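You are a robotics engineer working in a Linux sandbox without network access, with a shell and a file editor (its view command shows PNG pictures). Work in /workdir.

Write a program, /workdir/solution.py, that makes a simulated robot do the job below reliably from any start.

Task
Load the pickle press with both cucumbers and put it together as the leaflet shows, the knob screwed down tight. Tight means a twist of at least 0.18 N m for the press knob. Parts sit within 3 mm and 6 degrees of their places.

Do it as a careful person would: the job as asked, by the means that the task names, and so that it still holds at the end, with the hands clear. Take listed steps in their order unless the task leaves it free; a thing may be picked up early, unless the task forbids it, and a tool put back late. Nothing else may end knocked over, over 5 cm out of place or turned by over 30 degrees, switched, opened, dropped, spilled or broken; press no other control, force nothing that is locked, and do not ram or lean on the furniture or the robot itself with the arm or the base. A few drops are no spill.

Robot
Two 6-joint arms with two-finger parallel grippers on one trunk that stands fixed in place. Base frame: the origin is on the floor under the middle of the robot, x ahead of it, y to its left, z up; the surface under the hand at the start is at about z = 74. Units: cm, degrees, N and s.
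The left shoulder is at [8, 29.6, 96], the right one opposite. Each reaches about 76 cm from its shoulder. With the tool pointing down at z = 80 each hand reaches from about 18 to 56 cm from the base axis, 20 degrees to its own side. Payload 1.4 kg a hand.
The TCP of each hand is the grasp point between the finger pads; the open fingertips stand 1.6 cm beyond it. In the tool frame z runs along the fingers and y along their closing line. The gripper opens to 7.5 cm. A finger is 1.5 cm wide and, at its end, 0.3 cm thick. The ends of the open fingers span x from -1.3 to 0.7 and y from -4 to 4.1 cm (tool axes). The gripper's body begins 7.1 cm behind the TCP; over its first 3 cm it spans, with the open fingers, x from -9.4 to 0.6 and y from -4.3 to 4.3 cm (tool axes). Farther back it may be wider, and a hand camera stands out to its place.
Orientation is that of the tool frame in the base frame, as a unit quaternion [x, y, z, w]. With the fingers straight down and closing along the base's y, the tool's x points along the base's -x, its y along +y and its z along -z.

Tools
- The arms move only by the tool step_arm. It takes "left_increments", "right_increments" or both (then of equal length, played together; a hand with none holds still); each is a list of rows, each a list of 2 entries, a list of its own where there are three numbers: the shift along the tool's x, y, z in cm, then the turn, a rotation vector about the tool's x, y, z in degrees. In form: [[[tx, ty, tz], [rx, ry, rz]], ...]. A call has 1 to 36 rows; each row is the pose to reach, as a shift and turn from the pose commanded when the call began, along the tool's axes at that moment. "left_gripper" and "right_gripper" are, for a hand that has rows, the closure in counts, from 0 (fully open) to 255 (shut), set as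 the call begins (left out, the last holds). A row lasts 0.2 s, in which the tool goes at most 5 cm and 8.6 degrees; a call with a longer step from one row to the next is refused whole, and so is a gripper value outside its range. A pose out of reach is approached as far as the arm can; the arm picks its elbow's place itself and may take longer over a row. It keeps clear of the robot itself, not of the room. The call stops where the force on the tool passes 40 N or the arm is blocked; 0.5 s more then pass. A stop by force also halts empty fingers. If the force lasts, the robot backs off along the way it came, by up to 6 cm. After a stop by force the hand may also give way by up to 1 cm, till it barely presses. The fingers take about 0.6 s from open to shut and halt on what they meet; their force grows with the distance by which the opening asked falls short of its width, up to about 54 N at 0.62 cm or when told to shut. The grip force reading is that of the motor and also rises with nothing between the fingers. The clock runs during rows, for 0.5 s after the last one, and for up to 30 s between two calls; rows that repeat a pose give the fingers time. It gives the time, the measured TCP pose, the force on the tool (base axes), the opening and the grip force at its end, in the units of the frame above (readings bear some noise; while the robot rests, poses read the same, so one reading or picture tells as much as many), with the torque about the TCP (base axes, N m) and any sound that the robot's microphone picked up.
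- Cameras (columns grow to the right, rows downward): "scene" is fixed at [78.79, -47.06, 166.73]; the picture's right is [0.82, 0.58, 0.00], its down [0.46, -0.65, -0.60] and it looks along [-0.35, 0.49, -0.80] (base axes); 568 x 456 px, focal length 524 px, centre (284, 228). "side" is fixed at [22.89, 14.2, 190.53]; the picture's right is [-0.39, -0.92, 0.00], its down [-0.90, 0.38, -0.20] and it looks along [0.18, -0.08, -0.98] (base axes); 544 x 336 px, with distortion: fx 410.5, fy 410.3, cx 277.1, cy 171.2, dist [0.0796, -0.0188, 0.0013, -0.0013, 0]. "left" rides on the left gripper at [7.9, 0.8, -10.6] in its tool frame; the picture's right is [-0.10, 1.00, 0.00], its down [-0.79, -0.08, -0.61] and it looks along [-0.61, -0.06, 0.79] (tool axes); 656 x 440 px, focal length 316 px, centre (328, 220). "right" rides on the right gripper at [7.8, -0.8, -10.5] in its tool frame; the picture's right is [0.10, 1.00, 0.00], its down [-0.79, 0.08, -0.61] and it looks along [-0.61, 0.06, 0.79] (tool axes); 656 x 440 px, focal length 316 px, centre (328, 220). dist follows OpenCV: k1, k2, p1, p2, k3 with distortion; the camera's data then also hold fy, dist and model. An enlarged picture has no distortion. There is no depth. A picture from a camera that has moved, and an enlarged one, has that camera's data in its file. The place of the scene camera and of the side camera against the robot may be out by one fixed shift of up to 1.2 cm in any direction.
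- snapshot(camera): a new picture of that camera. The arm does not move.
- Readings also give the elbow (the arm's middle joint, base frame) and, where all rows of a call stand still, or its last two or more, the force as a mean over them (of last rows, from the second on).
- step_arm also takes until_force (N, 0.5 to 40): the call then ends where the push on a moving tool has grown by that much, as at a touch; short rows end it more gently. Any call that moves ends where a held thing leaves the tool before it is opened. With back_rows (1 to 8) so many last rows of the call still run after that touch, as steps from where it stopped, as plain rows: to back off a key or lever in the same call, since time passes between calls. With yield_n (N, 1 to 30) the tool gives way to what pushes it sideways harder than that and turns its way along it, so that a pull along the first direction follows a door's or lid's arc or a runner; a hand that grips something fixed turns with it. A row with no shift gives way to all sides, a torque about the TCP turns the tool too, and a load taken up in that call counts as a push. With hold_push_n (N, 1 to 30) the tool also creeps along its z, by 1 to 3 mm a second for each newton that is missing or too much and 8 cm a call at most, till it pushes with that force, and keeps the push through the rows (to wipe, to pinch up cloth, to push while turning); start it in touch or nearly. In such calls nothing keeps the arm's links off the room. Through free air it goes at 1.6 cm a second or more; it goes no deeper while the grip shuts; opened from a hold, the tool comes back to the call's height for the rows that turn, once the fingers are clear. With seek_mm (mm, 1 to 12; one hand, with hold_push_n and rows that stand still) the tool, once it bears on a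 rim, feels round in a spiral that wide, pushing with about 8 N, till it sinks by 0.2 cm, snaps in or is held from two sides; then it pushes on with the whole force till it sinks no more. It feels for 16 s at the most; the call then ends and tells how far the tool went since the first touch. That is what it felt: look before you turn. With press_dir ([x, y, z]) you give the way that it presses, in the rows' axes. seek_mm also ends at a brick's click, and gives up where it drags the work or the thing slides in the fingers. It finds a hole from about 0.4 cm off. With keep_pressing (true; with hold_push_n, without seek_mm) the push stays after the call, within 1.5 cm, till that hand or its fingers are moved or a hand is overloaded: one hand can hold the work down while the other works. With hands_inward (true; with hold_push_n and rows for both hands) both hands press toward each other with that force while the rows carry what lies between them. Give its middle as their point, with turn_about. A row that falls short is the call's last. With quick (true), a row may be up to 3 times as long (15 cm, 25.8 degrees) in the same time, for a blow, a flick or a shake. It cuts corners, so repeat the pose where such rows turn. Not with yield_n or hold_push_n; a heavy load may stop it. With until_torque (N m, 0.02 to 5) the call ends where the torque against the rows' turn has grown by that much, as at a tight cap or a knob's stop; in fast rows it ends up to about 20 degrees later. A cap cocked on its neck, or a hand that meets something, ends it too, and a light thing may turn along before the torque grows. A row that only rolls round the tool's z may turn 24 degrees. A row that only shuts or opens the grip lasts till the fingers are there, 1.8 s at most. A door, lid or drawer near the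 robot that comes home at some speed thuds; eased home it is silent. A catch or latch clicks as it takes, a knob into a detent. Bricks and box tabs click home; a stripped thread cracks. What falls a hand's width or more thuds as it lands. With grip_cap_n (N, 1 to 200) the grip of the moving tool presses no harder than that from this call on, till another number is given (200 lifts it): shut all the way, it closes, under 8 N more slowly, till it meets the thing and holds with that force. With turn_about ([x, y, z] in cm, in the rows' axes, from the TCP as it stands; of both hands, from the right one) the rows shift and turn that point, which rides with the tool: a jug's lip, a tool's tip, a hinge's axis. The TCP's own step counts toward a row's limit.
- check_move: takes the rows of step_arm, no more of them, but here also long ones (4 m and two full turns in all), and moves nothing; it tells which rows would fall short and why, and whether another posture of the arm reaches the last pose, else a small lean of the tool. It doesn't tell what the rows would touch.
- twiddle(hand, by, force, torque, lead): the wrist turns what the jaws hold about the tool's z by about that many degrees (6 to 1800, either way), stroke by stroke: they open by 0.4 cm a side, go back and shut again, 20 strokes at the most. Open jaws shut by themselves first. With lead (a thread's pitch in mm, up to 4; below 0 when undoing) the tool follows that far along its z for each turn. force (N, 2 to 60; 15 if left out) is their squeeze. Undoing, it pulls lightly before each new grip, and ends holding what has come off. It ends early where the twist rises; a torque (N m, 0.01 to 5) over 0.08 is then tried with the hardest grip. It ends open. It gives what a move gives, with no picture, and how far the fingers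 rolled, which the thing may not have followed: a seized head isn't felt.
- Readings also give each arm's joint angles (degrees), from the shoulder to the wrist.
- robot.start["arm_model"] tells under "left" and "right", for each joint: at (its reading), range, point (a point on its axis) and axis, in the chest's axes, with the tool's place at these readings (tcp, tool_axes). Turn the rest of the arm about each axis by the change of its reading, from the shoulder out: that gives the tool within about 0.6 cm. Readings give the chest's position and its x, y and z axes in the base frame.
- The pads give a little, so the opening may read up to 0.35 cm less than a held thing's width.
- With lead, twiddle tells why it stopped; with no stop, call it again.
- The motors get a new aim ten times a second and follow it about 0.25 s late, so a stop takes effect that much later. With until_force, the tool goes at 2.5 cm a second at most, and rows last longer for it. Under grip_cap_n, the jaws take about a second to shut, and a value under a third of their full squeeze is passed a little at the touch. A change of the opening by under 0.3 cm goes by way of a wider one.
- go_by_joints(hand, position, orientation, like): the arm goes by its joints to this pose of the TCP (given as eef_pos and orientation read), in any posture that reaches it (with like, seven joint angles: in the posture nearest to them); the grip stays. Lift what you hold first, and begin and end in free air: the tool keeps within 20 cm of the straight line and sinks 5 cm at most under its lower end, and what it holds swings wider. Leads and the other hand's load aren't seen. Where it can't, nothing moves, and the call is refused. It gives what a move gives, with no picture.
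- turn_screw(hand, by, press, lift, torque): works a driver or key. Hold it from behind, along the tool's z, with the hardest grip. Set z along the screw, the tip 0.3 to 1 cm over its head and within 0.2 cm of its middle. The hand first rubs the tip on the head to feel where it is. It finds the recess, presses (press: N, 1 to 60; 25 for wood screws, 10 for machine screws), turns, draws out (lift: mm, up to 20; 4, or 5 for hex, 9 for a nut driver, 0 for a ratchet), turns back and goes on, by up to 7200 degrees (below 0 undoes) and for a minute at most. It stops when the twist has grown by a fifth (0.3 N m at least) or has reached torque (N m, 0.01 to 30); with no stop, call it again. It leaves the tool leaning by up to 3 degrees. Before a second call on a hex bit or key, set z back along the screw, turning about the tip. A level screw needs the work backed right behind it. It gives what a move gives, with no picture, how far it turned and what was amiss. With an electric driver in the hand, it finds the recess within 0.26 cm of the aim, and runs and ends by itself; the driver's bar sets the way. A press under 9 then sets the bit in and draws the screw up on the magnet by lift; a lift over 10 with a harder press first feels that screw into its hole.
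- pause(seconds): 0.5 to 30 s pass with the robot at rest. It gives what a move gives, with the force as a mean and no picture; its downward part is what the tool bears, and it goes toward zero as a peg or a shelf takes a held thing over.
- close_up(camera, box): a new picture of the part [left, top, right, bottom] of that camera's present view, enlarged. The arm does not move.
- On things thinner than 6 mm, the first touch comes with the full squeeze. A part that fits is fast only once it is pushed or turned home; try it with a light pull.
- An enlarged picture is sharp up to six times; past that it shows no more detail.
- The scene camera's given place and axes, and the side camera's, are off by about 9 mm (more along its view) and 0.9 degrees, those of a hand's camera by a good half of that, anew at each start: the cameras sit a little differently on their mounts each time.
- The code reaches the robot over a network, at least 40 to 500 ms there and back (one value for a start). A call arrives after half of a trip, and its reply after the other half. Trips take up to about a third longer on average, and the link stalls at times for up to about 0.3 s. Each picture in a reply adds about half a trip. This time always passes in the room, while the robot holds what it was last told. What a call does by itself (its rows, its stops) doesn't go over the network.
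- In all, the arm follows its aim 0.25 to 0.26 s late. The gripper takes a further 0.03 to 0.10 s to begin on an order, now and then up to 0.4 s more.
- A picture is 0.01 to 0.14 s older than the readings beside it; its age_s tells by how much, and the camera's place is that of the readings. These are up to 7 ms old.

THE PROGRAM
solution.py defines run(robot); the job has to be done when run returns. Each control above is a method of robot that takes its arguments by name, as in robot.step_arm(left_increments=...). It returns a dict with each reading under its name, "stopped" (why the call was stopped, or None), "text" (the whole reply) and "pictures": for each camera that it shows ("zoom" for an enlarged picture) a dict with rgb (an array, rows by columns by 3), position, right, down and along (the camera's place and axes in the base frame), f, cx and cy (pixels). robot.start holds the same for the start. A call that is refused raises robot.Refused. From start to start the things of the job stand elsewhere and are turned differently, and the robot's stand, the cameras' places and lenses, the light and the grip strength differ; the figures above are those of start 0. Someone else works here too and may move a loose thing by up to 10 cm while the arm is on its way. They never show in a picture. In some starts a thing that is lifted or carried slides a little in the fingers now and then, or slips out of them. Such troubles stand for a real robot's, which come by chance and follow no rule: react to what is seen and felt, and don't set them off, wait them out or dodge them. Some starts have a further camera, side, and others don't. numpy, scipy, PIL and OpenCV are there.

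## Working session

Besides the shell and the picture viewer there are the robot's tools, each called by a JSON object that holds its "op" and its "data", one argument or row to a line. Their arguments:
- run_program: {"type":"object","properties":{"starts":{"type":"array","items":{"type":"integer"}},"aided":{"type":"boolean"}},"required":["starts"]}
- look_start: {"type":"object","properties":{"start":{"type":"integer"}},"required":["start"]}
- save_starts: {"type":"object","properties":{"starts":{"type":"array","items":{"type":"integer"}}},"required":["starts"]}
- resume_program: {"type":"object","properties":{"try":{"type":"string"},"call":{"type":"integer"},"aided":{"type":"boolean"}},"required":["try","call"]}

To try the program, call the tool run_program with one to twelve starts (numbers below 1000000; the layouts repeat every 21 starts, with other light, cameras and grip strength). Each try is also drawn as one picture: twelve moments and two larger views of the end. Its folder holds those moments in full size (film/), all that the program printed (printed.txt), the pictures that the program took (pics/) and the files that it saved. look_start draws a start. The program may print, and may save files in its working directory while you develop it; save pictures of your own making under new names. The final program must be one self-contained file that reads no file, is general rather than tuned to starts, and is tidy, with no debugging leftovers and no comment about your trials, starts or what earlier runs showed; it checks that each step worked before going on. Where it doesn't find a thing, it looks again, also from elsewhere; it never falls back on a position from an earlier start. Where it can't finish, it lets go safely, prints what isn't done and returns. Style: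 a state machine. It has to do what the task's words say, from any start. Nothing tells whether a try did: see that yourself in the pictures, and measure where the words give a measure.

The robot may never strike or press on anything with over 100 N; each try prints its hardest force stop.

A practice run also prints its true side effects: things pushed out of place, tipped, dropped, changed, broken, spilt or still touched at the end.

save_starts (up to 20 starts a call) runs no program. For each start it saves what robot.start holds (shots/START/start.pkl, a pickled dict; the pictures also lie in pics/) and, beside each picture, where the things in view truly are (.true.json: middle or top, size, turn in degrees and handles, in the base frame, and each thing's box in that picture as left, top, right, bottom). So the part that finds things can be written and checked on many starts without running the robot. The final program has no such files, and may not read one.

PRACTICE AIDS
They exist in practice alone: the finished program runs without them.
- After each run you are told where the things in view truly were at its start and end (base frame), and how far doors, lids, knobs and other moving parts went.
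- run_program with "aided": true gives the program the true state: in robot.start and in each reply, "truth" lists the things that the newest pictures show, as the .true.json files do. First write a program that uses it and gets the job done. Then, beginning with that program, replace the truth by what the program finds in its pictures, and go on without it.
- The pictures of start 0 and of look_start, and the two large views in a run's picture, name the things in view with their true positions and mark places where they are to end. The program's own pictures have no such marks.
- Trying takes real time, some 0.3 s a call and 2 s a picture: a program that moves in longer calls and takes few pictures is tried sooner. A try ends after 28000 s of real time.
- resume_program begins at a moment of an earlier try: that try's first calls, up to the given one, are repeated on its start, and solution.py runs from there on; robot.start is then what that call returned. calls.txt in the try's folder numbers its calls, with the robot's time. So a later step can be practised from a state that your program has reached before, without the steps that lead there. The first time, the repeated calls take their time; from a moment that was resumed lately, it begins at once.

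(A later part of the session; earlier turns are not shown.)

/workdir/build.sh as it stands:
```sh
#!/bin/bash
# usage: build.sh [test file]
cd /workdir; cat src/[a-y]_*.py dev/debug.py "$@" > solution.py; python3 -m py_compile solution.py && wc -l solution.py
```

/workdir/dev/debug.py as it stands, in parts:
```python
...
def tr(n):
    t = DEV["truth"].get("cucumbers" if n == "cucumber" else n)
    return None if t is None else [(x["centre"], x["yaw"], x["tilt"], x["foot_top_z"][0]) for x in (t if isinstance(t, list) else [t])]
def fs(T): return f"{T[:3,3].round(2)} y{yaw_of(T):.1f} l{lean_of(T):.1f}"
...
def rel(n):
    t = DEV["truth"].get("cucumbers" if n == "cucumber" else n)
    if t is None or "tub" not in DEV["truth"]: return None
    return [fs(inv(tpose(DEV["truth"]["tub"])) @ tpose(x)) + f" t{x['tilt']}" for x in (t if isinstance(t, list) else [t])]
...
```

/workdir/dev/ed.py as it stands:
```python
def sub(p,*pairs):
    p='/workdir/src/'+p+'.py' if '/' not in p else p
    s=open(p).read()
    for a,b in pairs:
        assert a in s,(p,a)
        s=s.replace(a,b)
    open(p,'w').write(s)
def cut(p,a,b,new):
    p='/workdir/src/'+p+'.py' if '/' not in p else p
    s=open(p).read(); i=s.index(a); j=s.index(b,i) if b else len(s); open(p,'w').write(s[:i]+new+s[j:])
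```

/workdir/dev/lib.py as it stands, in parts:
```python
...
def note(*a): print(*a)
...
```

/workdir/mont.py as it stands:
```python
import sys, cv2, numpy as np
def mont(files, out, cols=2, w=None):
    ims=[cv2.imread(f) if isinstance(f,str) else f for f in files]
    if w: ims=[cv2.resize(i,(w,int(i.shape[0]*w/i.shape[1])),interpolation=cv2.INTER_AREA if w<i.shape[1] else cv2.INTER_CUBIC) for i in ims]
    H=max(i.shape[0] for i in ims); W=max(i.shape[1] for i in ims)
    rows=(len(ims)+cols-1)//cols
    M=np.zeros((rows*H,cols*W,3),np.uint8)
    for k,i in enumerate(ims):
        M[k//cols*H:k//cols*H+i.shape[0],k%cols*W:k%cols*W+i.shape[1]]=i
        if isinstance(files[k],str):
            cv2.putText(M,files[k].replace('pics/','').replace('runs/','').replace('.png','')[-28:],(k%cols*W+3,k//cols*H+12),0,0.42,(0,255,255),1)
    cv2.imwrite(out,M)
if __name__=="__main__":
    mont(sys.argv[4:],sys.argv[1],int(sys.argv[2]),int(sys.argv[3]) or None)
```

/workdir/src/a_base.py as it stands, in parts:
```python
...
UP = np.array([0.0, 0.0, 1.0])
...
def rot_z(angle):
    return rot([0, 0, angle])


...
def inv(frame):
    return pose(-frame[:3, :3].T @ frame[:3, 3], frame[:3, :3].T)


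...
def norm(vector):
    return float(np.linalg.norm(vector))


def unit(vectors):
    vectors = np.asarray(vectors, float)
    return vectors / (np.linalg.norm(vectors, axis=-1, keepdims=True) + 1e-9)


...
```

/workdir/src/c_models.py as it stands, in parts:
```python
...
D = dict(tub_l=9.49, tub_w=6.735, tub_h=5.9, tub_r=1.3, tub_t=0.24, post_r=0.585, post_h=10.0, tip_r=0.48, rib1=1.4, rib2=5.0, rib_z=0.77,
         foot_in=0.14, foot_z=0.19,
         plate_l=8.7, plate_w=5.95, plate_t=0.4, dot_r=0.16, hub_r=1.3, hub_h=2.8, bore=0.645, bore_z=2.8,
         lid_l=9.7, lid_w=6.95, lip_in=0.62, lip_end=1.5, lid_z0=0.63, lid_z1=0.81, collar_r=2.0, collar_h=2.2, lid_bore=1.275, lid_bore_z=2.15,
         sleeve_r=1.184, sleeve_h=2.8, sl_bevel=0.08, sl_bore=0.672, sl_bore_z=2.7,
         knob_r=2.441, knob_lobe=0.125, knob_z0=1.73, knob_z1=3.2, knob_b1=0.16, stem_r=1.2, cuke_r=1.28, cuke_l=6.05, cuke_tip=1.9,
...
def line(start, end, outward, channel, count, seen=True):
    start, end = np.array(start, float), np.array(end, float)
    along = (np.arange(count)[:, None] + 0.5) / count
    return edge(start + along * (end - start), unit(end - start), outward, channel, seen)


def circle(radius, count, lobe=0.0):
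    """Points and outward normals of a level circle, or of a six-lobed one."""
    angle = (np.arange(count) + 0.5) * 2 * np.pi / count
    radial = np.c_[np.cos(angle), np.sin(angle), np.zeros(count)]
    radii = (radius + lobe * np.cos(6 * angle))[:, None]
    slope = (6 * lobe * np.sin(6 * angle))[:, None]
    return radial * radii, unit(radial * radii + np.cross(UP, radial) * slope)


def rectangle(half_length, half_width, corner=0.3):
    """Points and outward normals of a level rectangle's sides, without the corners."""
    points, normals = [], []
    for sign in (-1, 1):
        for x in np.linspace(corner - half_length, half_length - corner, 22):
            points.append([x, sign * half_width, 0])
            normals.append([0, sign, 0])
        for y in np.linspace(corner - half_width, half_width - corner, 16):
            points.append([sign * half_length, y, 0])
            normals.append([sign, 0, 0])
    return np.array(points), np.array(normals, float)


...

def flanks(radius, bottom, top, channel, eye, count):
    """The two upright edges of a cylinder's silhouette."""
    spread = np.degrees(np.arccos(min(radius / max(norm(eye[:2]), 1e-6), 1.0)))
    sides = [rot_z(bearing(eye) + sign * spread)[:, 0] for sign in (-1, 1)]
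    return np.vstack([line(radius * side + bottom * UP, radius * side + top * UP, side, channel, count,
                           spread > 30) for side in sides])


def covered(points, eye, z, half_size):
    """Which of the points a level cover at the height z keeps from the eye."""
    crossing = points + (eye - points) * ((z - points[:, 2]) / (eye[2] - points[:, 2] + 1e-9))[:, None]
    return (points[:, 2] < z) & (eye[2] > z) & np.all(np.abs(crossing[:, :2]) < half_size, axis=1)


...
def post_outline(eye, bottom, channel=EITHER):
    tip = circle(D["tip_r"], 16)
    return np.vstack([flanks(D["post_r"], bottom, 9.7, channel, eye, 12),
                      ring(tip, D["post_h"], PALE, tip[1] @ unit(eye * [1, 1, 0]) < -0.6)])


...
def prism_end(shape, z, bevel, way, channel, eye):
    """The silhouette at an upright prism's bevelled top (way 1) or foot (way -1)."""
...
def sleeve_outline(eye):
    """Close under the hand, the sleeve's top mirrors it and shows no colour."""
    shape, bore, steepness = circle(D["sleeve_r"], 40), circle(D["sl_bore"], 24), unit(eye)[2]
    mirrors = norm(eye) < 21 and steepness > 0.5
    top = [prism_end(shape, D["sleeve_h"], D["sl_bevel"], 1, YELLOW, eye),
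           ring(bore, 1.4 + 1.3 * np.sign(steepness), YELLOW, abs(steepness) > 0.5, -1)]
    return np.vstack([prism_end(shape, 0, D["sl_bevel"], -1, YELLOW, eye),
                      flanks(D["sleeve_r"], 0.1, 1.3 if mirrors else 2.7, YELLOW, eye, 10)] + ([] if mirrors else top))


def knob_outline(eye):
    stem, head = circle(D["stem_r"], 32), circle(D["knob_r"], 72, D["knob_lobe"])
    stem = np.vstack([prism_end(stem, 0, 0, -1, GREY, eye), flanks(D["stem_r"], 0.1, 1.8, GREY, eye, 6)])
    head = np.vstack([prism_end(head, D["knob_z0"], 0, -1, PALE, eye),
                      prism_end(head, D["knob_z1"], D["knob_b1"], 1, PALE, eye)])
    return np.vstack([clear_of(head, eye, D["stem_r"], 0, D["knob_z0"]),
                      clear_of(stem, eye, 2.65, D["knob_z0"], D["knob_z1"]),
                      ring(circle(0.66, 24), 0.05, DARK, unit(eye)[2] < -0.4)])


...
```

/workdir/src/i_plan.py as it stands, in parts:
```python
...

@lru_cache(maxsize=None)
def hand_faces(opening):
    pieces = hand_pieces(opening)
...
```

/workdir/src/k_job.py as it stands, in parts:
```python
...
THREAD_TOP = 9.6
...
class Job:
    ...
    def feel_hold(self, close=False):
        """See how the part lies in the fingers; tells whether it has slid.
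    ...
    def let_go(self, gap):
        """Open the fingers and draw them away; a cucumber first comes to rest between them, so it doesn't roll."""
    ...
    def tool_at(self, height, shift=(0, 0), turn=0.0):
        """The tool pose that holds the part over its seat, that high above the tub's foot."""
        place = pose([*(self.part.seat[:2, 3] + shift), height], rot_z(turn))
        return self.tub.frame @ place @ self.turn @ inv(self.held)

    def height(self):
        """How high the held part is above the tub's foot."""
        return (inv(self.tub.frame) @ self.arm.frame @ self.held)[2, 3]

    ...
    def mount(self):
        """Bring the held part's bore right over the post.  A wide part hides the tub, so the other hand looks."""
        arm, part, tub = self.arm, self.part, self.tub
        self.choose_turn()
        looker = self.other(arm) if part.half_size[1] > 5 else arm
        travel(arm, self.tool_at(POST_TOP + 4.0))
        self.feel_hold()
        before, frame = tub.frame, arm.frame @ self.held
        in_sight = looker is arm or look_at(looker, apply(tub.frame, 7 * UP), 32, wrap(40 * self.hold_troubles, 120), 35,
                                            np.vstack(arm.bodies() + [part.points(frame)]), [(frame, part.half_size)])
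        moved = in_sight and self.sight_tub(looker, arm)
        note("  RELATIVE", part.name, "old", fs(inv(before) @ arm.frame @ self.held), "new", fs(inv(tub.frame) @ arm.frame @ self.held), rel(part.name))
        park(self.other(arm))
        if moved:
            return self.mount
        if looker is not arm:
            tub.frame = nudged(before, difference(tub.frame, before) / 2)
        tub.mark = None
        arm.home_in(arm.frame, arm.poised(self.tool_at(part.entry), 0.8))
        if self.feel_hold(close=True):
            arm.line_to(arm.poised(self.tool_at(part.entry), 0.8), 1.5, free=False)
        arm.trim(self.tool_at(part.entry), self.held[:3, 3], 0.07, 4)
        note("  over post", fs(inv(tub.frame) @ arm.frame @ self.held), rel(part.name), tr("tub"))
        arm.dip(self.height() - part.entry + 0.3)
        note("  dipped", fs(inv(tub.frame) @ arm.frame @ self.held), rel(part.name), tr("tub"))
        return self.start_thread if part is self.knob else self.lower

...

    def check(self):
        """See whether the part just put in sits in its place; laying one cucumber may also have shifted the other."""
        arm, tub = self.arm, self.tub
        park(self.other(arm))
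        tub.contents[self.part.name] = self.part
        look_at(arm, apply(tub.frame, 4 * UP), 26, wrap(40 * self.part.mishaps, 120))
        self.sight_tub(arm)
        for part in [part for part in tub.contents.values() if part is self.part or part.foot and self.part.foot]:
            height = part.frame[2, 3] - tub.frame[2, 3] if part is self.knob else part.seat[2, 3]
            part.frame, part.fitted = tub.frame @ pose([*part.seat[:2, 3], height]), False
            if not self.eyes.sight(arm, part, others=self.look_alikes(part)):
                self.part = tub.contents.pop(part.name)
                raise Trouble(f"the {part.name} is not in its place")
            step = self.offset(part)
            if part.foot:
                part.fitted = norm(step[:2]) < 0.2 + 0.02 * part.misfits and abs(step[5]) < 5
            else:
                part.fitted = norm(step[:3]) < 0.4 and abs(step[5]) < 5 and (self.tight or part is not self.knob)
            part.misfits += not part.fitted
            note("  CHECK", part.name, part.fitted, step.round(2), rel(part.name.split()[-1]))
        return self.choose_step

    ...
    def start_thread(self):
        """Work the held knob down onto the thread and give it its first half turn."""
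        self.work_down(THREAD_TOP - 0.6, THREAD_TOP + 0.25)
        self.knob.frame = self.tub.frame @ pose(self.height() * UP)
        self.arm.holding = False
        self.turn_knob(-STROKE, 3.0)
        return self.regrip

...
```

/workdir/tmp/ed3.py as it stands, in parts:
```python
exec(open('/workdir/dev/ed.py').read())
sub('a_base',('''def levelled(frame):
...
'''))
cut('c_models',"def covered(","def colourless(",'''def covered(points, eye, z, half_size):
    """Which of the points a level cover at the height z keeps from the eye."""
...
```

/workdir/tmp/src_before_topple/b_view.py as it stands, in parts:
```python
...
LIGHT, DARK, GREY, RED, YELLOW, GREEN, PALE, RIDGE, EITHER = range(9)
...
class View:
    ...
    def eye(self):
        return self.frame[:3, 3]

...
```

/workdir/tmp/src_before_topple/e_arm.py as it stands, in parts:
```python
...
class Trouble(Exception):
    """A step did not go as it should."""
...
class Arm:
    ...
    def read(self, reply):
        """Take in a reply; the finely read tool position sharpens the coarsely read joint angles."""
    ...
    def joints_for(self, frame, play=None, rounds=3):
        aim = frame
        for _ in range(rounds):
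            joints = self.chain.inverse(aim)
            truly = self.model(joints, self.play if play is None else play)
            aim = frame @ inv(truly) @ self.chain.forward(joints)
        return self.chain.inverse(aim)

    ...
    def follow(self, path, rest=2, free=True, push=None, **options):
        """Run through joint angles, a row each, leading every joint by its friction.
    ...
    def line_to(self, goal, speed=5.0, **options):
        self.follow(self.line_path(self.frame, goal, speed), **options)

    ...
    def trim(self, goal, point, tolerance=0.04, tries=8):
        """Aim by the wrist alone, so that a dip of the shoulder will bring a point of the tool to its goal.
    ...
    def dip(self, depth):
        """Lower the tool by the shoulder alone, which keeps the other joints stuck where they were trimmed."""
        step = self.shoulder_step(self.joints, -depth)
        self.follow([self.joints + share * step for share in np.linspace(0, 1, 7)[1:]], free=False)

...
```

```bash
cd /workdir && grep -E "TROUBLE|plan |LOOK AGAIN|places|before release|gripped|SLID|lowered|fit (held )?(sleeve|knob)" runs/032_start25/notes.txt | sed -E "s/ +/ /g; s/ tub \[.*//; s/ v([01]\.[0-9]+) \[.*/ v\1/" | cut -c1-170
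```

```text
262 506s LOOK AGAIN sleeve [([56.3, -50.6, 75.2], -151.0, 90, 73.7)]
265 510s fit sleeve [ 42.49 -30.52 75.41] y0.1 l89.1 m0.17 v1.00
269 512s fit sleeve [ 42.56 -30.78 75.41] y0.3 l89.4 m0.15 v1.00
286 541s places sleeve [(np.float64(0.89), '[ 55.79 -50.33 74.08] y-9.2 l0.0')] [([56.3, -50.6, 75.2], -151.0, 90, 73.7)]
286 541s plan right tilt 20 [0.7 0. 2.6] False
289 548s fit sleeve [ 55.14 -49.46 75.24] y29.5 l90.9 m0.98 v1.00
289 548s plan right tilt 141 [ 1.1 0. -0.1] [ 38.8 -44.8 74. ] y29.5 l90.9
292 555s fit sleeve [ 54.91 -49.33 75.33] y29.0 l90.5 m0.96 v1.00
294 558s fit sleeve [ 54.91 -49.41 75.33] y29.0 l90.1 m0.95 v1.00
298 566s gripped 2.23 29.8
301 570s fit held sleeve [ 55.19 -49.51 89.53] y26.5 l93.1 m0.97 v0.74
304 579s fit held sleeve [ 38.89 -44.84 78.69] y134.2 l179.7 m1.00 v0.78
305 582s before release [ 38.62 -44.8 77.16] y134.3 l177.1 [([39.3, -44.6, 75.5], 31.0, 8, 74.0)]
310 590s LOOK AGAIN sleeve [([39.4, -44.6, 75.4], 31.0, 0, 74.0)]
313 594s fit sleeve [ 38.83 -44.57 74.16] y3.0 l0.3 m0.98 v1.00
313 594s plan right tilt 10 [0.3 0. 2.7] False
316 599s fit sleeve [ 38.68 -44.51 74.18] y3.0 l0.2 m0.97 v1.00
318 602s fit sleeve [ 38.7 -44.52 74.13] y3.0 l0.0 m1.00 v1.00
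322 610s gripped 2.25 31.1
325 615s fit held sleeve [ 38.81 -44.68 88.32] y2.8 l0.1 m1.00 v0.51
327 621s fit held sleeve [31.49 10.12 88.34] y104.2 l0.6 m1.00 v0.51
331 625s fit held sleeve [31.71 10.28 84.88] y104.3 l1.1 m1.00 v0.54
335 632s fit held sleeve [31.68 10.09 84.13] y104.3 l0.7 m1.00 v0.54
336 634s lowered 0 [-0.06 0.03 10.08] y-174.9 l0.6 ['[-0.26 0.25 10. ] y-148.0 l0.0 t1'] [([31.6, 9.8, 79.0], -80.0, 0, 74.0)]
337 634s fit held sleeve [31.74 10.05 84.1 ] y104.2 l0.6 m1.00 v0.51
339 642s lowered 0.2 [-0.08 0.05 10.08] y-175.0 l0.9 ['[-0.26 0.25 10. ] y-148.0 l0.0 t1'] [([31.6, 9.8, 79.0], -80.0, 0, 74.0)]
340 642s fit held sleeve [31.74 10.09 84.07] y104.0 l1.0 m1.00 v0.54
342 651s lowered 0.35 [-0.11 0.11 10.11] y-175.1 l0.8 ['[-0.26 0.25 10. ] y-148.0 l0.0 t1'] [([31.6, 9.8, 79.0], -80.0, 0, 74.0)]
343 651s fit held sleeve [31.76 10.12 84.1 ] y104.0 l0.8 m1.00 v0.54
345 659s lowered 0.55 [-0.13 0.12 10.09] y-175.3 l1.0 ['[-0.34 0.36 10. ] y-148.0 l0.0 t1'] [([31.6, 9.8, 79.0], -80.0, 0, 74.0)]
345 659s TROUBLE the sleeve does not go down the post
350 664s fit held sleeve [31.62 9.75 87.72] y103.8 l0.4 m1.00 v0.51
354 668s fit held sleeve [31.72 10.04 84.43] y104.1 l0.8 m1.00 v0.54
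356 671s fit held sleeve [31.57 9.78 83.58] y104.0 l0.5 m1.00 v0.54
357 673s lowered 0 [ 0.13 -0.05 8.95] y-175.2 l0.6 ['[0.02 0.1 8.8 ] y-148.0 l0.0 t1'] [([31.6, 9.9, 79.0], -80.0, 0, 74.0)]
358 673s fit held sleeve [31.61 9.87 82.95] y103.9 l0.6 m1.00 v0.54
359 677s lowered 0 [ 0.15 -0.12 5.85] y-175.3 l0.9 ['[0.02 0.1 5.7 ] y-148.0 l0.0 t1'] [([31.6, 9.9, 79.0], -80.0, 0, 74.0)]
359 677s before release [31.5 9.77 79.88] y103.7 l0.9 [([31.7, 9.9, 81.2], 132.0, 1, 79.7)]
368 688s fit sleeve [31.56 9.95 79.98] y-80.9 l0.2 m0.77 v1.00
368 688s plan right tilt 5 [0.2 0. 2.7] False
377 705s gripped 3.88 44.2
395 742s lowered 0 [ 0.06 -0.05 7.72] y-179.8 l0.4 ['[0.21 0.06 7.8 ] y180.0 l0.0 t1'] [([31.6, 9.9, 79.0], -80.0, 0, 74.0)]
398 750s lowered 0.2 [ 0.02 -0.03 7.7 ] y-179.8 l0.6 ['[0.21 0.06 7.6 ] y180.0 l0.0 t1'] [([31.6, 9.9, 79.0], -80.0, 0, 74.0)]
401 758s lowered 0.35 [-0.08 0.15 6.64] y-180.0 l0.2 ['[0.13 0.18 6.3 ] y180.0 l0.0 t1'] [([31.6, 9.9, 79.0], -80.0, 0, 74.0)]
403 760s lowered 0 [0.07 0.08 5.27] y179.6 l0.2 ['[0.12 0.08 5.4 ] y180.0 l0.0 t0'] [([31.6, 9.9, 79.0], -80.0, 0, 74.0)]
403 760s before release [31.7 9.76 79.37] y98.7 l0.2 [([31.7, 9.8, 80.5], 100.0, 0, 79.4)]
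412 771s plan left tilt 5 [0.2 0. 3. ] [23.6 -9.2 74. ] y-33.4 l0.0
416 786s fit knob [42.87 -8.66 73.64] y-40.4 l0.2 m0.10 v1.00
417 786s TROUBLE the knob is not where it was
422 794s LOOK AGAIN knob [([45.7, -8.0, 75.6], -54.0, 180, 74.0)]
425 799s fit knob [40.73 -5.5 75.36] y23.8 l60.1 m0.32 v1.00
427 799s fit knob [45.48 -8.08 77.46] y6.7 l177.9 m1.00 v1.00
427 799s plan right tilt 130 [-1.4 0.1 -0.4] [ 38.8 -44.8 74. ] y6.7 l177.9
431 817s fit knob [45.58 -7.92 77.33] y4.4 l178.4 m0.66 v1.00
433 819s fit knob [46. -7.63 77.37] y4.4 l179.3 m0.61 v1.00
437 827s gripped 4.83 40.3
440 832s fit held knob [45.19 -7.81 92.18] y3.9 l178.5 m0.53 v0.87
442 840s fit held knob [ 40.49 -42.78 79.46] y-26.9 l96.7 m0.77 v0.87
442 840s SLID [ 0.37 0.07 -0.51 -1.31 0.81 -0.25]
443 843s before release [ 40.43 -42.99 76.72] y-26.3 l96.8 [([40.0, -44.2, 76.7], -41.0, 98, 73.7)]
448 850s LOOK AGAIN knob [([40.3, -44.0, 76.5], -42.0, 90, 73.7)]
451 855s fit knob [ 40.84 -42.61 76.78] y-36.9 l95.6 m0.85 v1.00
451 855s plan right tilt 63 [2.2 0. 1.9] [ 37.6 -47.2 74. ] y-36.9 l95.6
454 863s fit knob [ 40.66 -42.63 77.13] y-41.8 l93.2 m0.65 v1.00
456 866s fit knob [ 40.83 -42.52 76.83] y-40.9 l92.7 m0.66 v1.00
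460 874s gripped 4.86 40.0
463 878s fit held knob [ 40.54 -42.22 90.06] y-41.8 l88.9 m0.71 v0.79
463 878s SLID [-0.33 -0.04 0.52 0.15 -3.58 -1.49]
466 888s fit held knob [ 37.02 -46.73 75.62] y30.6 l9.5 m0.60 v0.81
467 892s before release [ 37.38 -47.1 74.21] y31.1 l8.6 [([37.9, -47.0, 75.8], 53.0, 10, 73.7)]
472 899s LOOK AGAIN knob [([37.5, -46.9, 75.6], 53.0, 0, 74.0)]
475 903s fit knob [ 36.8 -46.72 74. ] y-7.1 l1.4 m1.00 v1.00
475 903s plan right tilt 10 [0.4 0. 3. ] [28. -6.8 74. ] y-7.1 l0.0
478 909s fit knob [ 36.83 -46.84 73.92] y-7.2 l0.2 m1.00 v1.00
480 911s fit knob [ 36.89 -46.8 73.9 ] y-7.1 l0.2 m1.00 v1.00
484 919s gripped 4.86 40.5
487 924s fit held knob [ 36.75 -46.66 88.26] y-6.4 l0.8 m0.99 v0.68
489 930s fit held knob [27.72 -6.86 75.81] y82.5 l1.1 m0.87 v0.68
490 933s before release [27.94 -6.79 74.08] y82.2 l0.3 [([28.2, -6.6, 75.7], 143.0, 0, 74.0)]
495 941s plan left tilt 0 [0. 0. 3.] False
499 954s fit knob [28.01 -6.49 74.12] y82.2 l0.1 m1.00 v1.00
501 956s fit knob [28.19 -6.39 74.07] y82.3 l0.1 m1.00 v1.00
505 964s gripped 4.87 40.2
508 968s fit held knob [28.25 -6.3 87.44] y82.3 l1.3 m0.99 v0.69
510 974s fit held knob [31.83 9.79 88.21] y171.9 l0.5 m0.96 v0.69
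514 978s fit held knob [32.04 9.77 84.82] y172.3 l1.1 m0.94 v0.69
```

```bash
cd /workdir && ./py mont.py tmp/m.png 3 520 runs/032_start25/v0{431,433,440,451,454,456,463,466,368}*{knob,sleeve}.jpg 2>/dev/null || ./py mont.py tmp/m.png 3 520 $(ls runs/032_start25/v0{431,433,440,451,454,456,463,466,368}*); for d in runs/027* runs/029* runs/030*; do awk '/STATE start_thread/{f=1} f&&/lowered/{print; } f&&/  knob /{print; f=0}' $d/notes.txt | sed -E "s/ +/ /g; s/ \[\(.*//; s/ y[-0-9.]+ l[0-9.]+//g; s/^[0-9]+ [0-9]+s//" | tr '\n' ' '; echo; done
```

```text
 knob 0.93 ['[0. 0. 9.5] t0'] 
 knob 0.94 ['[0. 0. 9.5] t0'] 

 knob 0.9 ['[0. 0. 9.5] t0'] 

 knob 0.95 ['[0. 0. 9.5] t0'] 
 lowered 0 [ 0.09 -0.1 9.49] ['[0. 0. 9.6] t0']  knob 0.91 ['[0. 0. 9.5] t0'] 
 lowered 0 [-0.08 -0.08 9.92] ['[ 0.31 0.18 10. ] t1']  lowered 0.2 [0.13 0.13 9.46] ['[0. 0. 9.6] t0']  knob 0.92 ['[0. 0. 9.5] t0'] 
 lowered 0 [-0.08 0.06 9.55] ['[0. 0. 9.6] t0']  knob 0.92 ['[0. 0. 9.5] t0'] 
 lowered 0 [-0.05 -0.07 9.65] ['[0. 0. 9.6] t0']  knob 0.94 ['[0. 0. 9.5] t0'] 

 lowered 0 [ 0.13 -0.18 9.89] ['[-0.15 -0.38 10. ] t0']  lowered 0.2 [ 0.08 -0. 9.44] ['[0. 0. 9.6] t0']  knob 0.92 ['[0. 0. 9.5] t0'] 
 lowered 0 [ 0.01 -0.07 9.58] ['[-0.01 -0.1 9.6 ] t1']  knob 0.92 ['[0. 0. 9.5] t0'] 
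 lowered 0 [0.11 0.08 9.62] ['[-0.1 -0.02 9.6 ] t0']  knob 0.91 ['[0. 0. 9.5] t0'] 
 lowered 0 [-0.05 -0.11 9.46] ['[0. 0. 9.6] t0']  knob 0.92 ['[0. 0. 9.5] t0'] 
 lowered 0 [0.1 0.05 9.54] ['[0. 0. 9.6] t0']  knob 0.92 ['[0. 0. 9.5] t0'] 
 lowered 0 [ 0.02 -0.01 9.49] ['[0. 0. 9.6] t0']  knob 0.94 ['[0. 0. 9.5] t0'] 
 lowered 0 [-0.05 -0.01 9.58] ['[0. 0. 9.6] t0']  knob 0.94 ['[0. 0. 9.5] t0'] 
 lowered 0 [ 0.14 -0.03 9.38] ['[0. 0. 9.6] t0']  knob 0.89 ['[0. 0. 9.5] t0'] 

 lowered 0 [ 0.16 -0.09 9.46] ['[0. 0. 9.6] t0']  knob 0.91 ['[0. 0. 9.5] t0'] 
 lowered 0 [-0.07 0.03 9.57] ['[0. 0. 9.6] t0']  knob 0.93 ['[0. 0. 9.5] t0'] 
 lowered 0 [ 0.09 -0.09 9.51] ['[0. 0. 9.6] t0']  knob 0.9 ['[0. 0. 9.5] t0'] 
```

View /workdir/tmp/m.png

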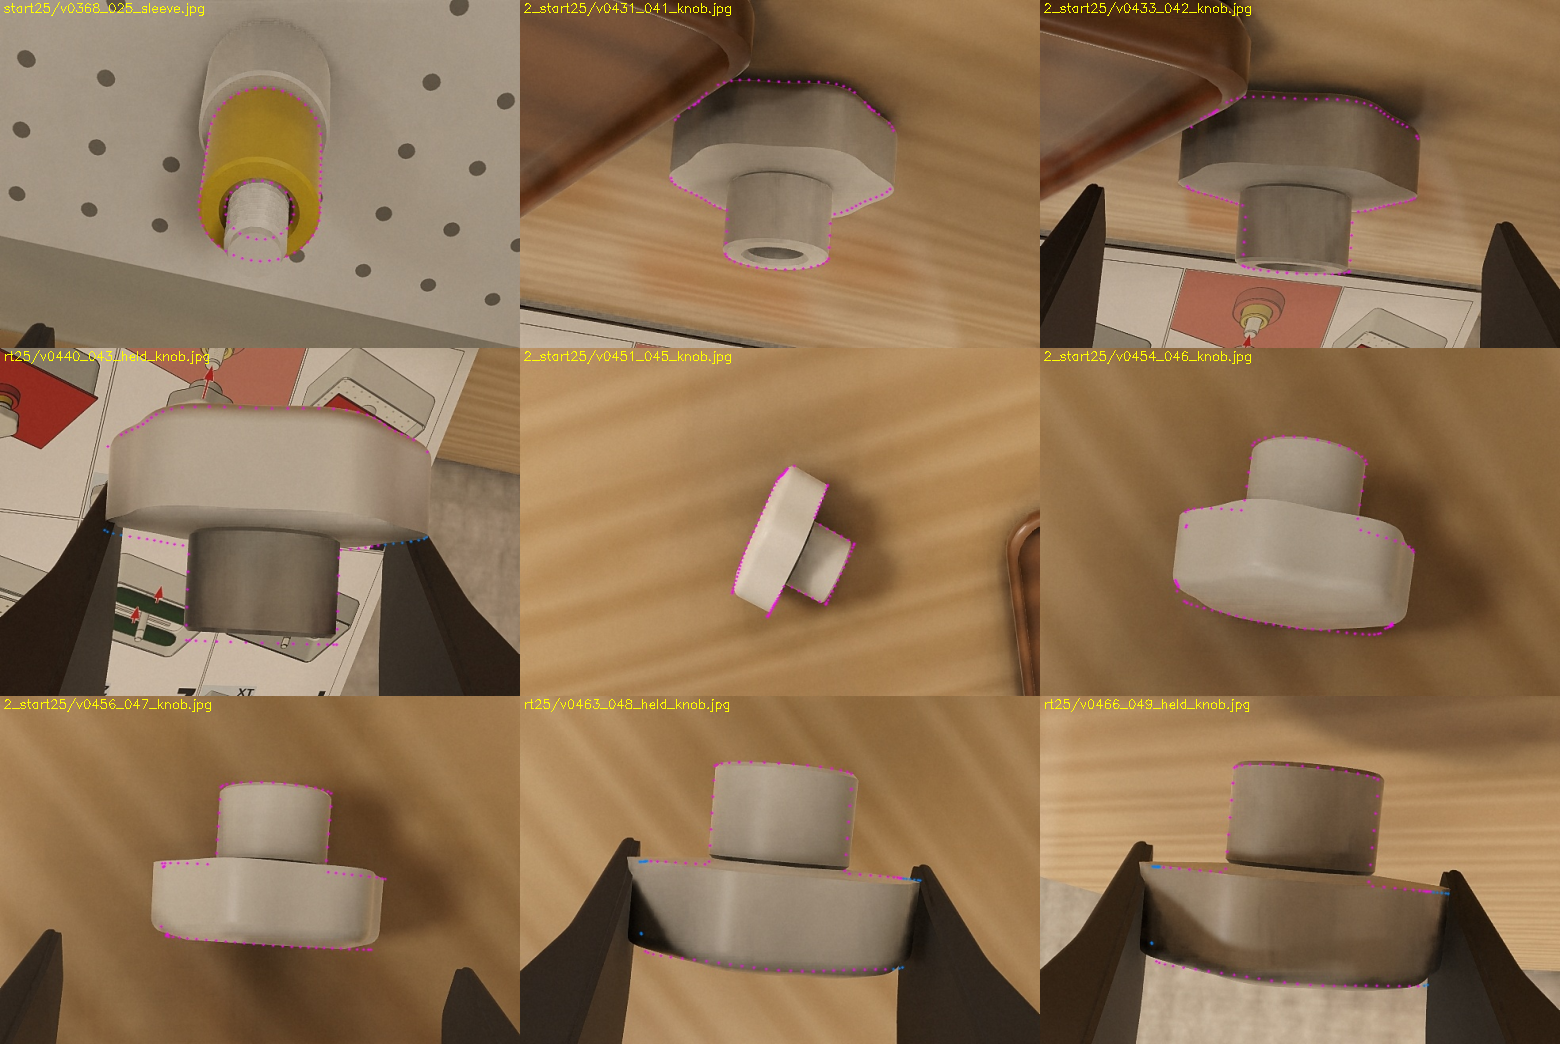

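```bash
cd /workdir && cat > tmp/ed4.py <<'EOF'
exec(open('/workdir/dev/ed.py').read())
cut('c_models',"def flanks(","def covered(",'''def flanks(shape, bottom, top, channel, eye, count, seen=True):
    """The two upright edges of a prism's silhouette."""
    points, normals = shape
    aside = unit((points - eye)[:, :2]) @ [-eye[1], eye[0]]
    return np.vstack([line(points[k] + bottom * UP, points[k] + top * UP, normals[k], channel, count,
                           seen and norm(eye[:2]) > 1.15 * norm(points[k])) for k in (aside.argmin(), aside.argmax())])


''')
sub('c_models',('flanks(D["post_r"], bottom','flanks(circle(D["post_r"], 40), bottom'),
('flanks(D["sleeve_r"], 0.1','flanks(shape, 0.1'),('flanks(D["stem_r"], 0.1','flanks(stem, 0.1'),
('''                      prism_end(head, D["knob_z1"], D["knob_b1"], 1, PALE, eye)])''','''                      prism_end(head, D["knob_z1"], D["knob_b1"], 1, PALE, eye),
                      flanks(head, 1.85, 2.95, PALE, eye, 8, abs(unit(eye)[2]) < 0.7)])'''),
("def circle(radius","@lru_cache(maxsize=None)\ndef circle(radius"),("def rectangle(","@lru_cache(maxsize=None)\ndef rectangle("))
cut('k_job',"""        arm.trim(self.tool_at(part.entry), self.held[:3, 3], 0.07, 4)
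""","    def check(self):",'''        return self.enter

    def enter(self):
        """Get the held part over the end of what it goes onto; if it lands on that end, try all round."""
        arm, entry = self.arm, self.part.entry
        for shift in np.vstack([(0, 0), circle(0.35, 5)[0][:, :2]]):
            if shift.any():
                arm.dip(self.height() - entry - 0.9)
            arm.trim(self.tool_at(entry, shift), self.held[:3, 3], 0.07, 4)
            note("  over post", fs(inv(self.tub.frame) @ arm.frame @ self.held), rel(self.part.name), tr("tub"))
            arm.dip(self.height() - entry + 0.3)
            if self.part is not self.knob:
                if self.work_down(entry - 1.3, entry - 0.6, (0, 0.3), shift):
                    return self.lower
            elif self.work_down(THREAD_TOP - 0.6, THREAD_TOP + 0.14 + 0.06 * self.hold_troubles, (0, 0.3), shift):
                return self.start_thread
        raise Trouble(f"the {self.part.name} does not go onto the post")

    def work_down(self, goal, enough, widths, shift=(0, 0)):
        """Push the held part down toward the goal, wiggling it by these widths; tells whether it got far enough."""
        arm = self.arm
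        for width in widths:
            if self.feel_hold(close=True):
                arm.line_to(self.tool_at(self.height() + 0.3, shift), 1.0, free=False)
            elif width:
                level = max(goal, self.height() - 0.8)
                wiggle = [self.tool_at(level, shift + width * np.sin(phase / 2) * rot_z(115 * phase)[:2, 0],
                                       8 * width * np.sin(phase)) for phase in np.linspace(0, 2 * np.pi, 25)]
                arm.follow([arm.joints_for(frame) for frame in wiggle], free=False)
            arm.line_to(self.tool_at(goal, shift), 1.5, free=False)
            note("  lowered", width, fs(inv(self.tub.frame) @ arm.frame @ self.held), rel(self.part.name), tr("tub"))
            if self.height() < enough:
                return True
        return False

    def lower(self):
        """Slide the held part down to its seat."""
        bottom = self.part.seat[2, 3]
        if not self.work_down(bottom - 0.5, bottom + 0.3, (0, 0.2, 0.35, 0.55)):
            raise Trouble(f"the {self.part.name} does not go down the post")
        self.let_go(0.8)
        return self.check

''')
sub('k_job',('''        """Work the held knob down onto the thread and give it its first half turn."""
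        self.work_down(THREAD_TOP - 0.6, THREAD_TOP + 0.25)
''','''        """Give the held knob its first half turn."""
'''))
EOF
python3 tmp/ed4.py; ./build.sh
```

```text
2291 solution.py
```

{"op": "run_program", "data": {
  "starts": [34,35,36,37,39,26,27,29],
  "aided": true
}}

```text
start 34: the program ran to its end; ended at 994 s after 509 calls; force stops 0; side effects: none; picture: runs/033_start34/film.png
truly, at the start (base frame, cm): pickle tub middle [43.9, 17.7, 79.0], turned -8.0 degrees; cucumber middle [50.1, 50.9, 75.7], turned 0.0 degrees; cucumber middle [48.9, 45.2, 75.7], turned 0.0 degrees; press plate middle [49.5, 35.2, 75.8], turned 0.0 degrees; press sleeve middle [50.7, -15.4, 75.8], turned 79.0 degrees; press lid middle [49.0, -2.5, 75.5], turned -2.0 degrees; press knob middle [50.7, -24.9, 75.6], turned -13.0 degrees; cucumber tray middle [49.5, 41.2, 74.6], turned -90.0 degrees
truly, at the end (base frame, cm): pickle tub middle [43.9, 18.2, 79.0], turned -10.0 degrees; cucumber middle [43.4, 15.0, 75.7], turned -10.0 degrees; cucumber middle [44.4, 21.3, 75.7], turned -10.0 degrees; press plate middle [43.8, 18.1, 78.3], turned -10.0 degrees; press sleeve middle [43.8, 18.3, 81.1], turned 148.0 degrees; press lid middle [43.9, 18.2, 80.5], turned -10.0 degrees; press knob middle [43.9, 18.2, 84.2], turned 55.0 degrees; cucumber tray middle [49.5, 41.2, 74.6], turned -90.0 degrees
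done: the press is loaded and screwed tight

start 35: the program ran to its end; ended at 1057 s after 497 calls; force stops 0; side effects: none; picture: runs/033_start35/film.png
truly, at the start (base frame, cm): pickle tub middle [54.2, 5.8, 79.0], turned -96.0 degrees; cucumber middle [54.2, 42.1, 75.7], turned 14.0 degrees; cucumber middle [54.4, 36.3, 75.7], turned 14.0 degrees; press plate middle [57.5, 26.7, 75.8], turned 14.0 degrees; press sleeve middle [54.8, -37.9, 75.4], turned 76.0 degrees; press lid middle [56.5, -19.5, 75.5], turned 84.0 degrees; press knob middle [74.6, -37.8, 75.6], turned -11.0 degrees; cucumber tray middle [56.0, 32.6, 74.6], turned -76.0 degrees
truly, at the end (base frame, cm): pickle tub middle [32.7, -0.6, 79.0], turned -102.0 degrees; cucumber middle [29.5, -0.1, 75.7], turned -102.0 degrees; cucumber middle [36.0, -1.4, 75.7], turned -102.0 degrees; press plate middle [32.7, -0.6, 78.3], turned -102.0 degrees; press sleeve middle [32.7, -0.7, 81.1], turned 135.0 degrees; press lid middle [32.7, -0.6, 80.5], turned 78.0 degrees; press knob middle [32.7, -0.6, 84.2], turned 2.0 degrees; cucumber tray middle [56.0, 32.6, 74.6], turned -75.0 degrees
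done: the press is loaded and screwed tight

start 36: the program ran to its end; ended at 987 s after 492 calls; force stops 0; side effects: none; picture: runs/033_start36/film.png
truly, at the start (base frame, cm): pickle tub middle [56.0, 5.4, 79.0], turned -100.0 degrees; cucumber middle [57.3, 41.0, 75.7], turned 4.0 degrees; cucumber middle [56.5, 35.2, 75.7], turned 4.0 degrees; press plate middle [57.7, 25.2, 75.8], turned 4.0 degrees; press sleeve middle [53.8, -29.9, 75.8], turned 58.0 degrees; press lid middle [59.5, -15.1, 75.5], turned 0.0 degrees; press knob middle [37.0, -12.5, 75.6], turned -154.0 degrees; cucumber tray middle [57.3, 31.2, 74.6], turned -86.0 degrees
truly, at the end (base frame, cm): pickle tub middle [31.0, 5.1, 79.0], turned -103.0 degrees; cucumber middle [34.0, 4.3, 75.7], turned -105.0 degrees; cucumber middle [27.9, 5.6, 75.7], turned -103.0 degrees; press plate middle [31.0, 5.1, 78.3], turned -103.0 degrees; press sleeve middle [31.0, 5.1, 81.1], turned 110.0 degrees; press lid middle [31.0, 5.1, 80.5], turned 77.0 degrees; press knob middle [31.0, 5.1, 84.2], turned 154.0 degrees; cucumber tray middle [57.3, 31.2, 74.6], turned -86.0 degrees
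done: the press is loaded and screwed tight

start 37: the program ran to its end; ended at 1037 s after 487 calls; force stops 0; side effects: none; picture: runs/033_start37/film.png
truly, at the start (base frame, cm): pickle tub middle [54.0, 5.2, 79.0], turned -85.0 degrees; cucumber middle [52.7, 41.7, 75.7], turned -3.0 degrees; cucumber middle [51.3, 36.0, 75.7], turned -3.0 degrees; press plate middle [51.4, 26.0, 75.8], turned -3.0 degrees; press sleeve middle [40.9, -32.9, 75.4], turned -40.0 degrees; press lid middle [54.5, -15.1, 75.5], turned 0.0 degrees; press knob middle [53.7, -40.8, 75.6], turned -78.0 degrees; oak tray middle [54.5, -19.7, 74.6], turned -90.0 degrees; cucumber tray middle [51.7, 32.0, 74.6], turned -93.0 degrees
truly, at the end (base frame, cm): pickle tub middle [35.6, 1.1, 79.0], turned -97.0 degrees; cucumber middle [32.4, 1.3, 75.7], turned -97.0 degrees; cucumber middle [38.8, 0.6, 75.7], turned -97.0 degrees; press plate middle [35.6, 1.0, 78.3], turned -97.0 degrees; press sleeve middle [35.6, 1.0, 81.1], turned -7.0 degrees; press lid middle [35.6, 1.0, 80.5], turned 83.0 degrees; press knob middle [35.6, 1.1, 84.2], turned -165.0 degrees; cucumber tray middle [51.7, 32.0, 74.6], turned -93.0 degrees; oak tray middle [54.5, -19.7, 74.6], turned -90.0 degrees
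done: the press is loaded and screwed tight

start 39: the program ran to its end; ended at 1167 s after 543 calls; force stops 0; side effects: none; picture: runs/033_start39/film.png
truly, at the start (base frame, cm): pickle tub middle [54.7, 11.5, 79.0], turned 4.0 degrees; cucumber middle [51.6, 45.0, 75.7], turned 0.0 degrees; cucumber middle [50.3, 39.3, 75.7], turned 0.0 degrees; press plate middle [50.9, 29.3, 75.8], turned 0.0 degrees; press sleeve middle [34.9, -10.1, 75.4], turned 179.0 degrees; press lid middle [54.5, -10.1, 75.5], turned 0.0 degrees; press knob middle [67.2, -30.7, 75.6], turned -22.0 degrees; cucumber tray middle [50.9, 35.3, 74.6], turned -90.0 degrees
truly, at the end (base frame, cm): pickle tub middle [35.5, 1.6, 79.0], turned -27.0 degrees; cucumber middle [34.1, -1.3, 75.7], turned -27.0 degrees; cucumber middle [36.9, 4.6, 75.7], turned -28.0 degrees; press plate middle [35.4, 1.6, 78.3], turned -28.0 degrees; press sleeve middle [35.4, 1.6, 81.1], turned -118.0 degrees; press lid middle [35.4, 1.6, 80.5], turned -28.0 degrees; press knob middle [35.5, 1.6, 84.2], turned 64.0 degrees; cucumber tray middle [50.9, 35.3, 74.6], turned -90.0 degrees
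trouble: it slipped out of the right hand
trouble: the knob is not in the fingers as it should be
trouble: the knob is not where it was
trouble: the knob is not where it was
done: the press is loaded and screwed tight

start 26: the program ran to its end; ended at 1011 s after 471 calls; force stops 0; side effects: none; picture: runs/033_start26/film.png
truly, at the start (base frame, cm): pickle tub middle [40.1, 20.7, 79.0], turned 18.0 degrees; cucumber middle [48.4, 56.1, 75.7], turned -5.0 degrees; cucumber middle [46.8, 50.5, 75.7], turned -5.0 degrees; press plate middle [46.6, 40.5, 75.8], turned -5.0 degrees; press sleeve middle [55.7, 18.1, 75.4], turned 73.0 degrees; press lid middle [48.9, 1.3, 75.5], turned 0.0 degrees; press knob middle [67.0, -9.9, 75.6], turned 120.0 degrees; cucumber tray middle [47.0, 46.5, 74.6], turned -95.0 degrees; oak tray middle [48.9, -3.3, 74.6], turned -90.0 degrees
truly, at the end (base frame, cm): pickle tub middle [32.7, 23.9, 79.0], turned 13.0 degrees; cucumber middle [33.5, 20.6, 75.7], turned 14.0 degrees; cucumber middle [32.2, 27.0, 75.7], turned 13.0 degrees; press plate middle [32.6, 23.9, 78.3], turned 13.0 degrees; press sleeve middle [32.6, 23.9, 81.1], turned 73.0 degrees; press lid middle [32.7, 23.8, 80.5], turned 13.0 degrees; press knob middle [32.7, 23.9, 84.2], turned 176.0 degrees; cucumber tray middle [47.0, 46.5, 74.6], turned -95.0 degrees
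done: the press is loaded and screwed tight

start 27: the program ran to its end; ended at 868 s after 451 calls; force stops 0; side effects: none; picture: runs/033_start27/film.png
truly, at the start (base frame, cm): pickle tub middle [45.0, 20.3, 79.0], turned 4.0 degrees; cucumber middle [48.7, 56.3, 75.7], turned -2.0 degrees; cucumber middle [47.3, 50.6, 75.7], turned -2.0 degrees; press plate middle [47.5, 40.6, 75.8], turned -2.0 degrees; press sleeve middle [27.2, 0.3, 75.4], turned 107.0 degrees; press lid middle [49.5, -0.1, 75.5], turned 0.0 degrees; press knob middle [44.6, -24.6, 75.6], turned -122.0 degrees; cucumber tray middle [47.7, 46.6, 74.6], turned -92.0 degrees
truly, at the end (base frame, cm): pickle tub middle [44.8, 20.7, 79.0], turned 4.0 degrees; cucumber middle [45.0, 17.5, 75.7], turned 4.0 degrees; cucumber middle [44.6, 23.9, 75.7], turned 4.0 degrees; press plate middle [44.7, 20.7, 78.3], turned 4.0 degrees; press sleeve middle [44.7, 20.8, 81.1], turned 167.0 degrees; press lid middle [44.7, 20.7, 80.5], turned 4.0 degrees; press knob middle [44.8, 20.7, 84.2], turned -113.0 degrees; cucumber tray middle [47.7, 46.6, 74.6], turned -92.0 degrees
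trouble: the knob is not where it was
done: the press is loaded and screwed tight

start 29: the program ran to its end; ended at 1023 s after 494 calls; force stops 0; side effects: none; picture: runs/033_start29/film.png
truly, at the start (base frame, cm): pickle tub middle [45.4, 16.2, 79.0], turned 166.0 degrees; cucumber middle [45.6, 51.7, 75.7], turned 10.0 degrees; cucumber middle [45.4, 45.8, 75.7], turned 10.0 degrees; press plate middle [47.7, 36.0, 75.8], turned 10.0 degrees; press sleeve middle [47.2, -30.3, 75.4], turned 138.0 degrees; press lid middle [49.5, -5.1, 75.5], turned 0.0 degrees; press knob middle [55.2, -17.8, 76.0], turned 131.0 degrees; oak tray middle [49.5, -9.7, 74.6], turned -90.0 degrees; cucumber tray middle [46.7, 42.0, 74.6], turned -80.0 degrees
truly, at the end (base frame, cm): pickle tub middle [45.6, 16.5, 79.0], turned 165.0 degrees; cucumber middle [44.7, 13.3, 75.7], turned -15.0 degrees; cucumber middle [46.3, 19.4, 75.7], turned -14.0 degrees; press plate middle [45.5, 16.4, 78.3], turned -15.0 degrees; press sleeve middle [45.5, 16.4, 81.1], turned -139.0 degrees; press lid middle [45.6, 16.4, 80.5], turned -14.0 degrees; press knob middle [45.6, 16.5, 84.2], turned 178.0 degrees; cucumber tray middle [46.7, 41.6, 74.6], turned -81.0 degrees
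done: the press is loaded and screwed tight
```

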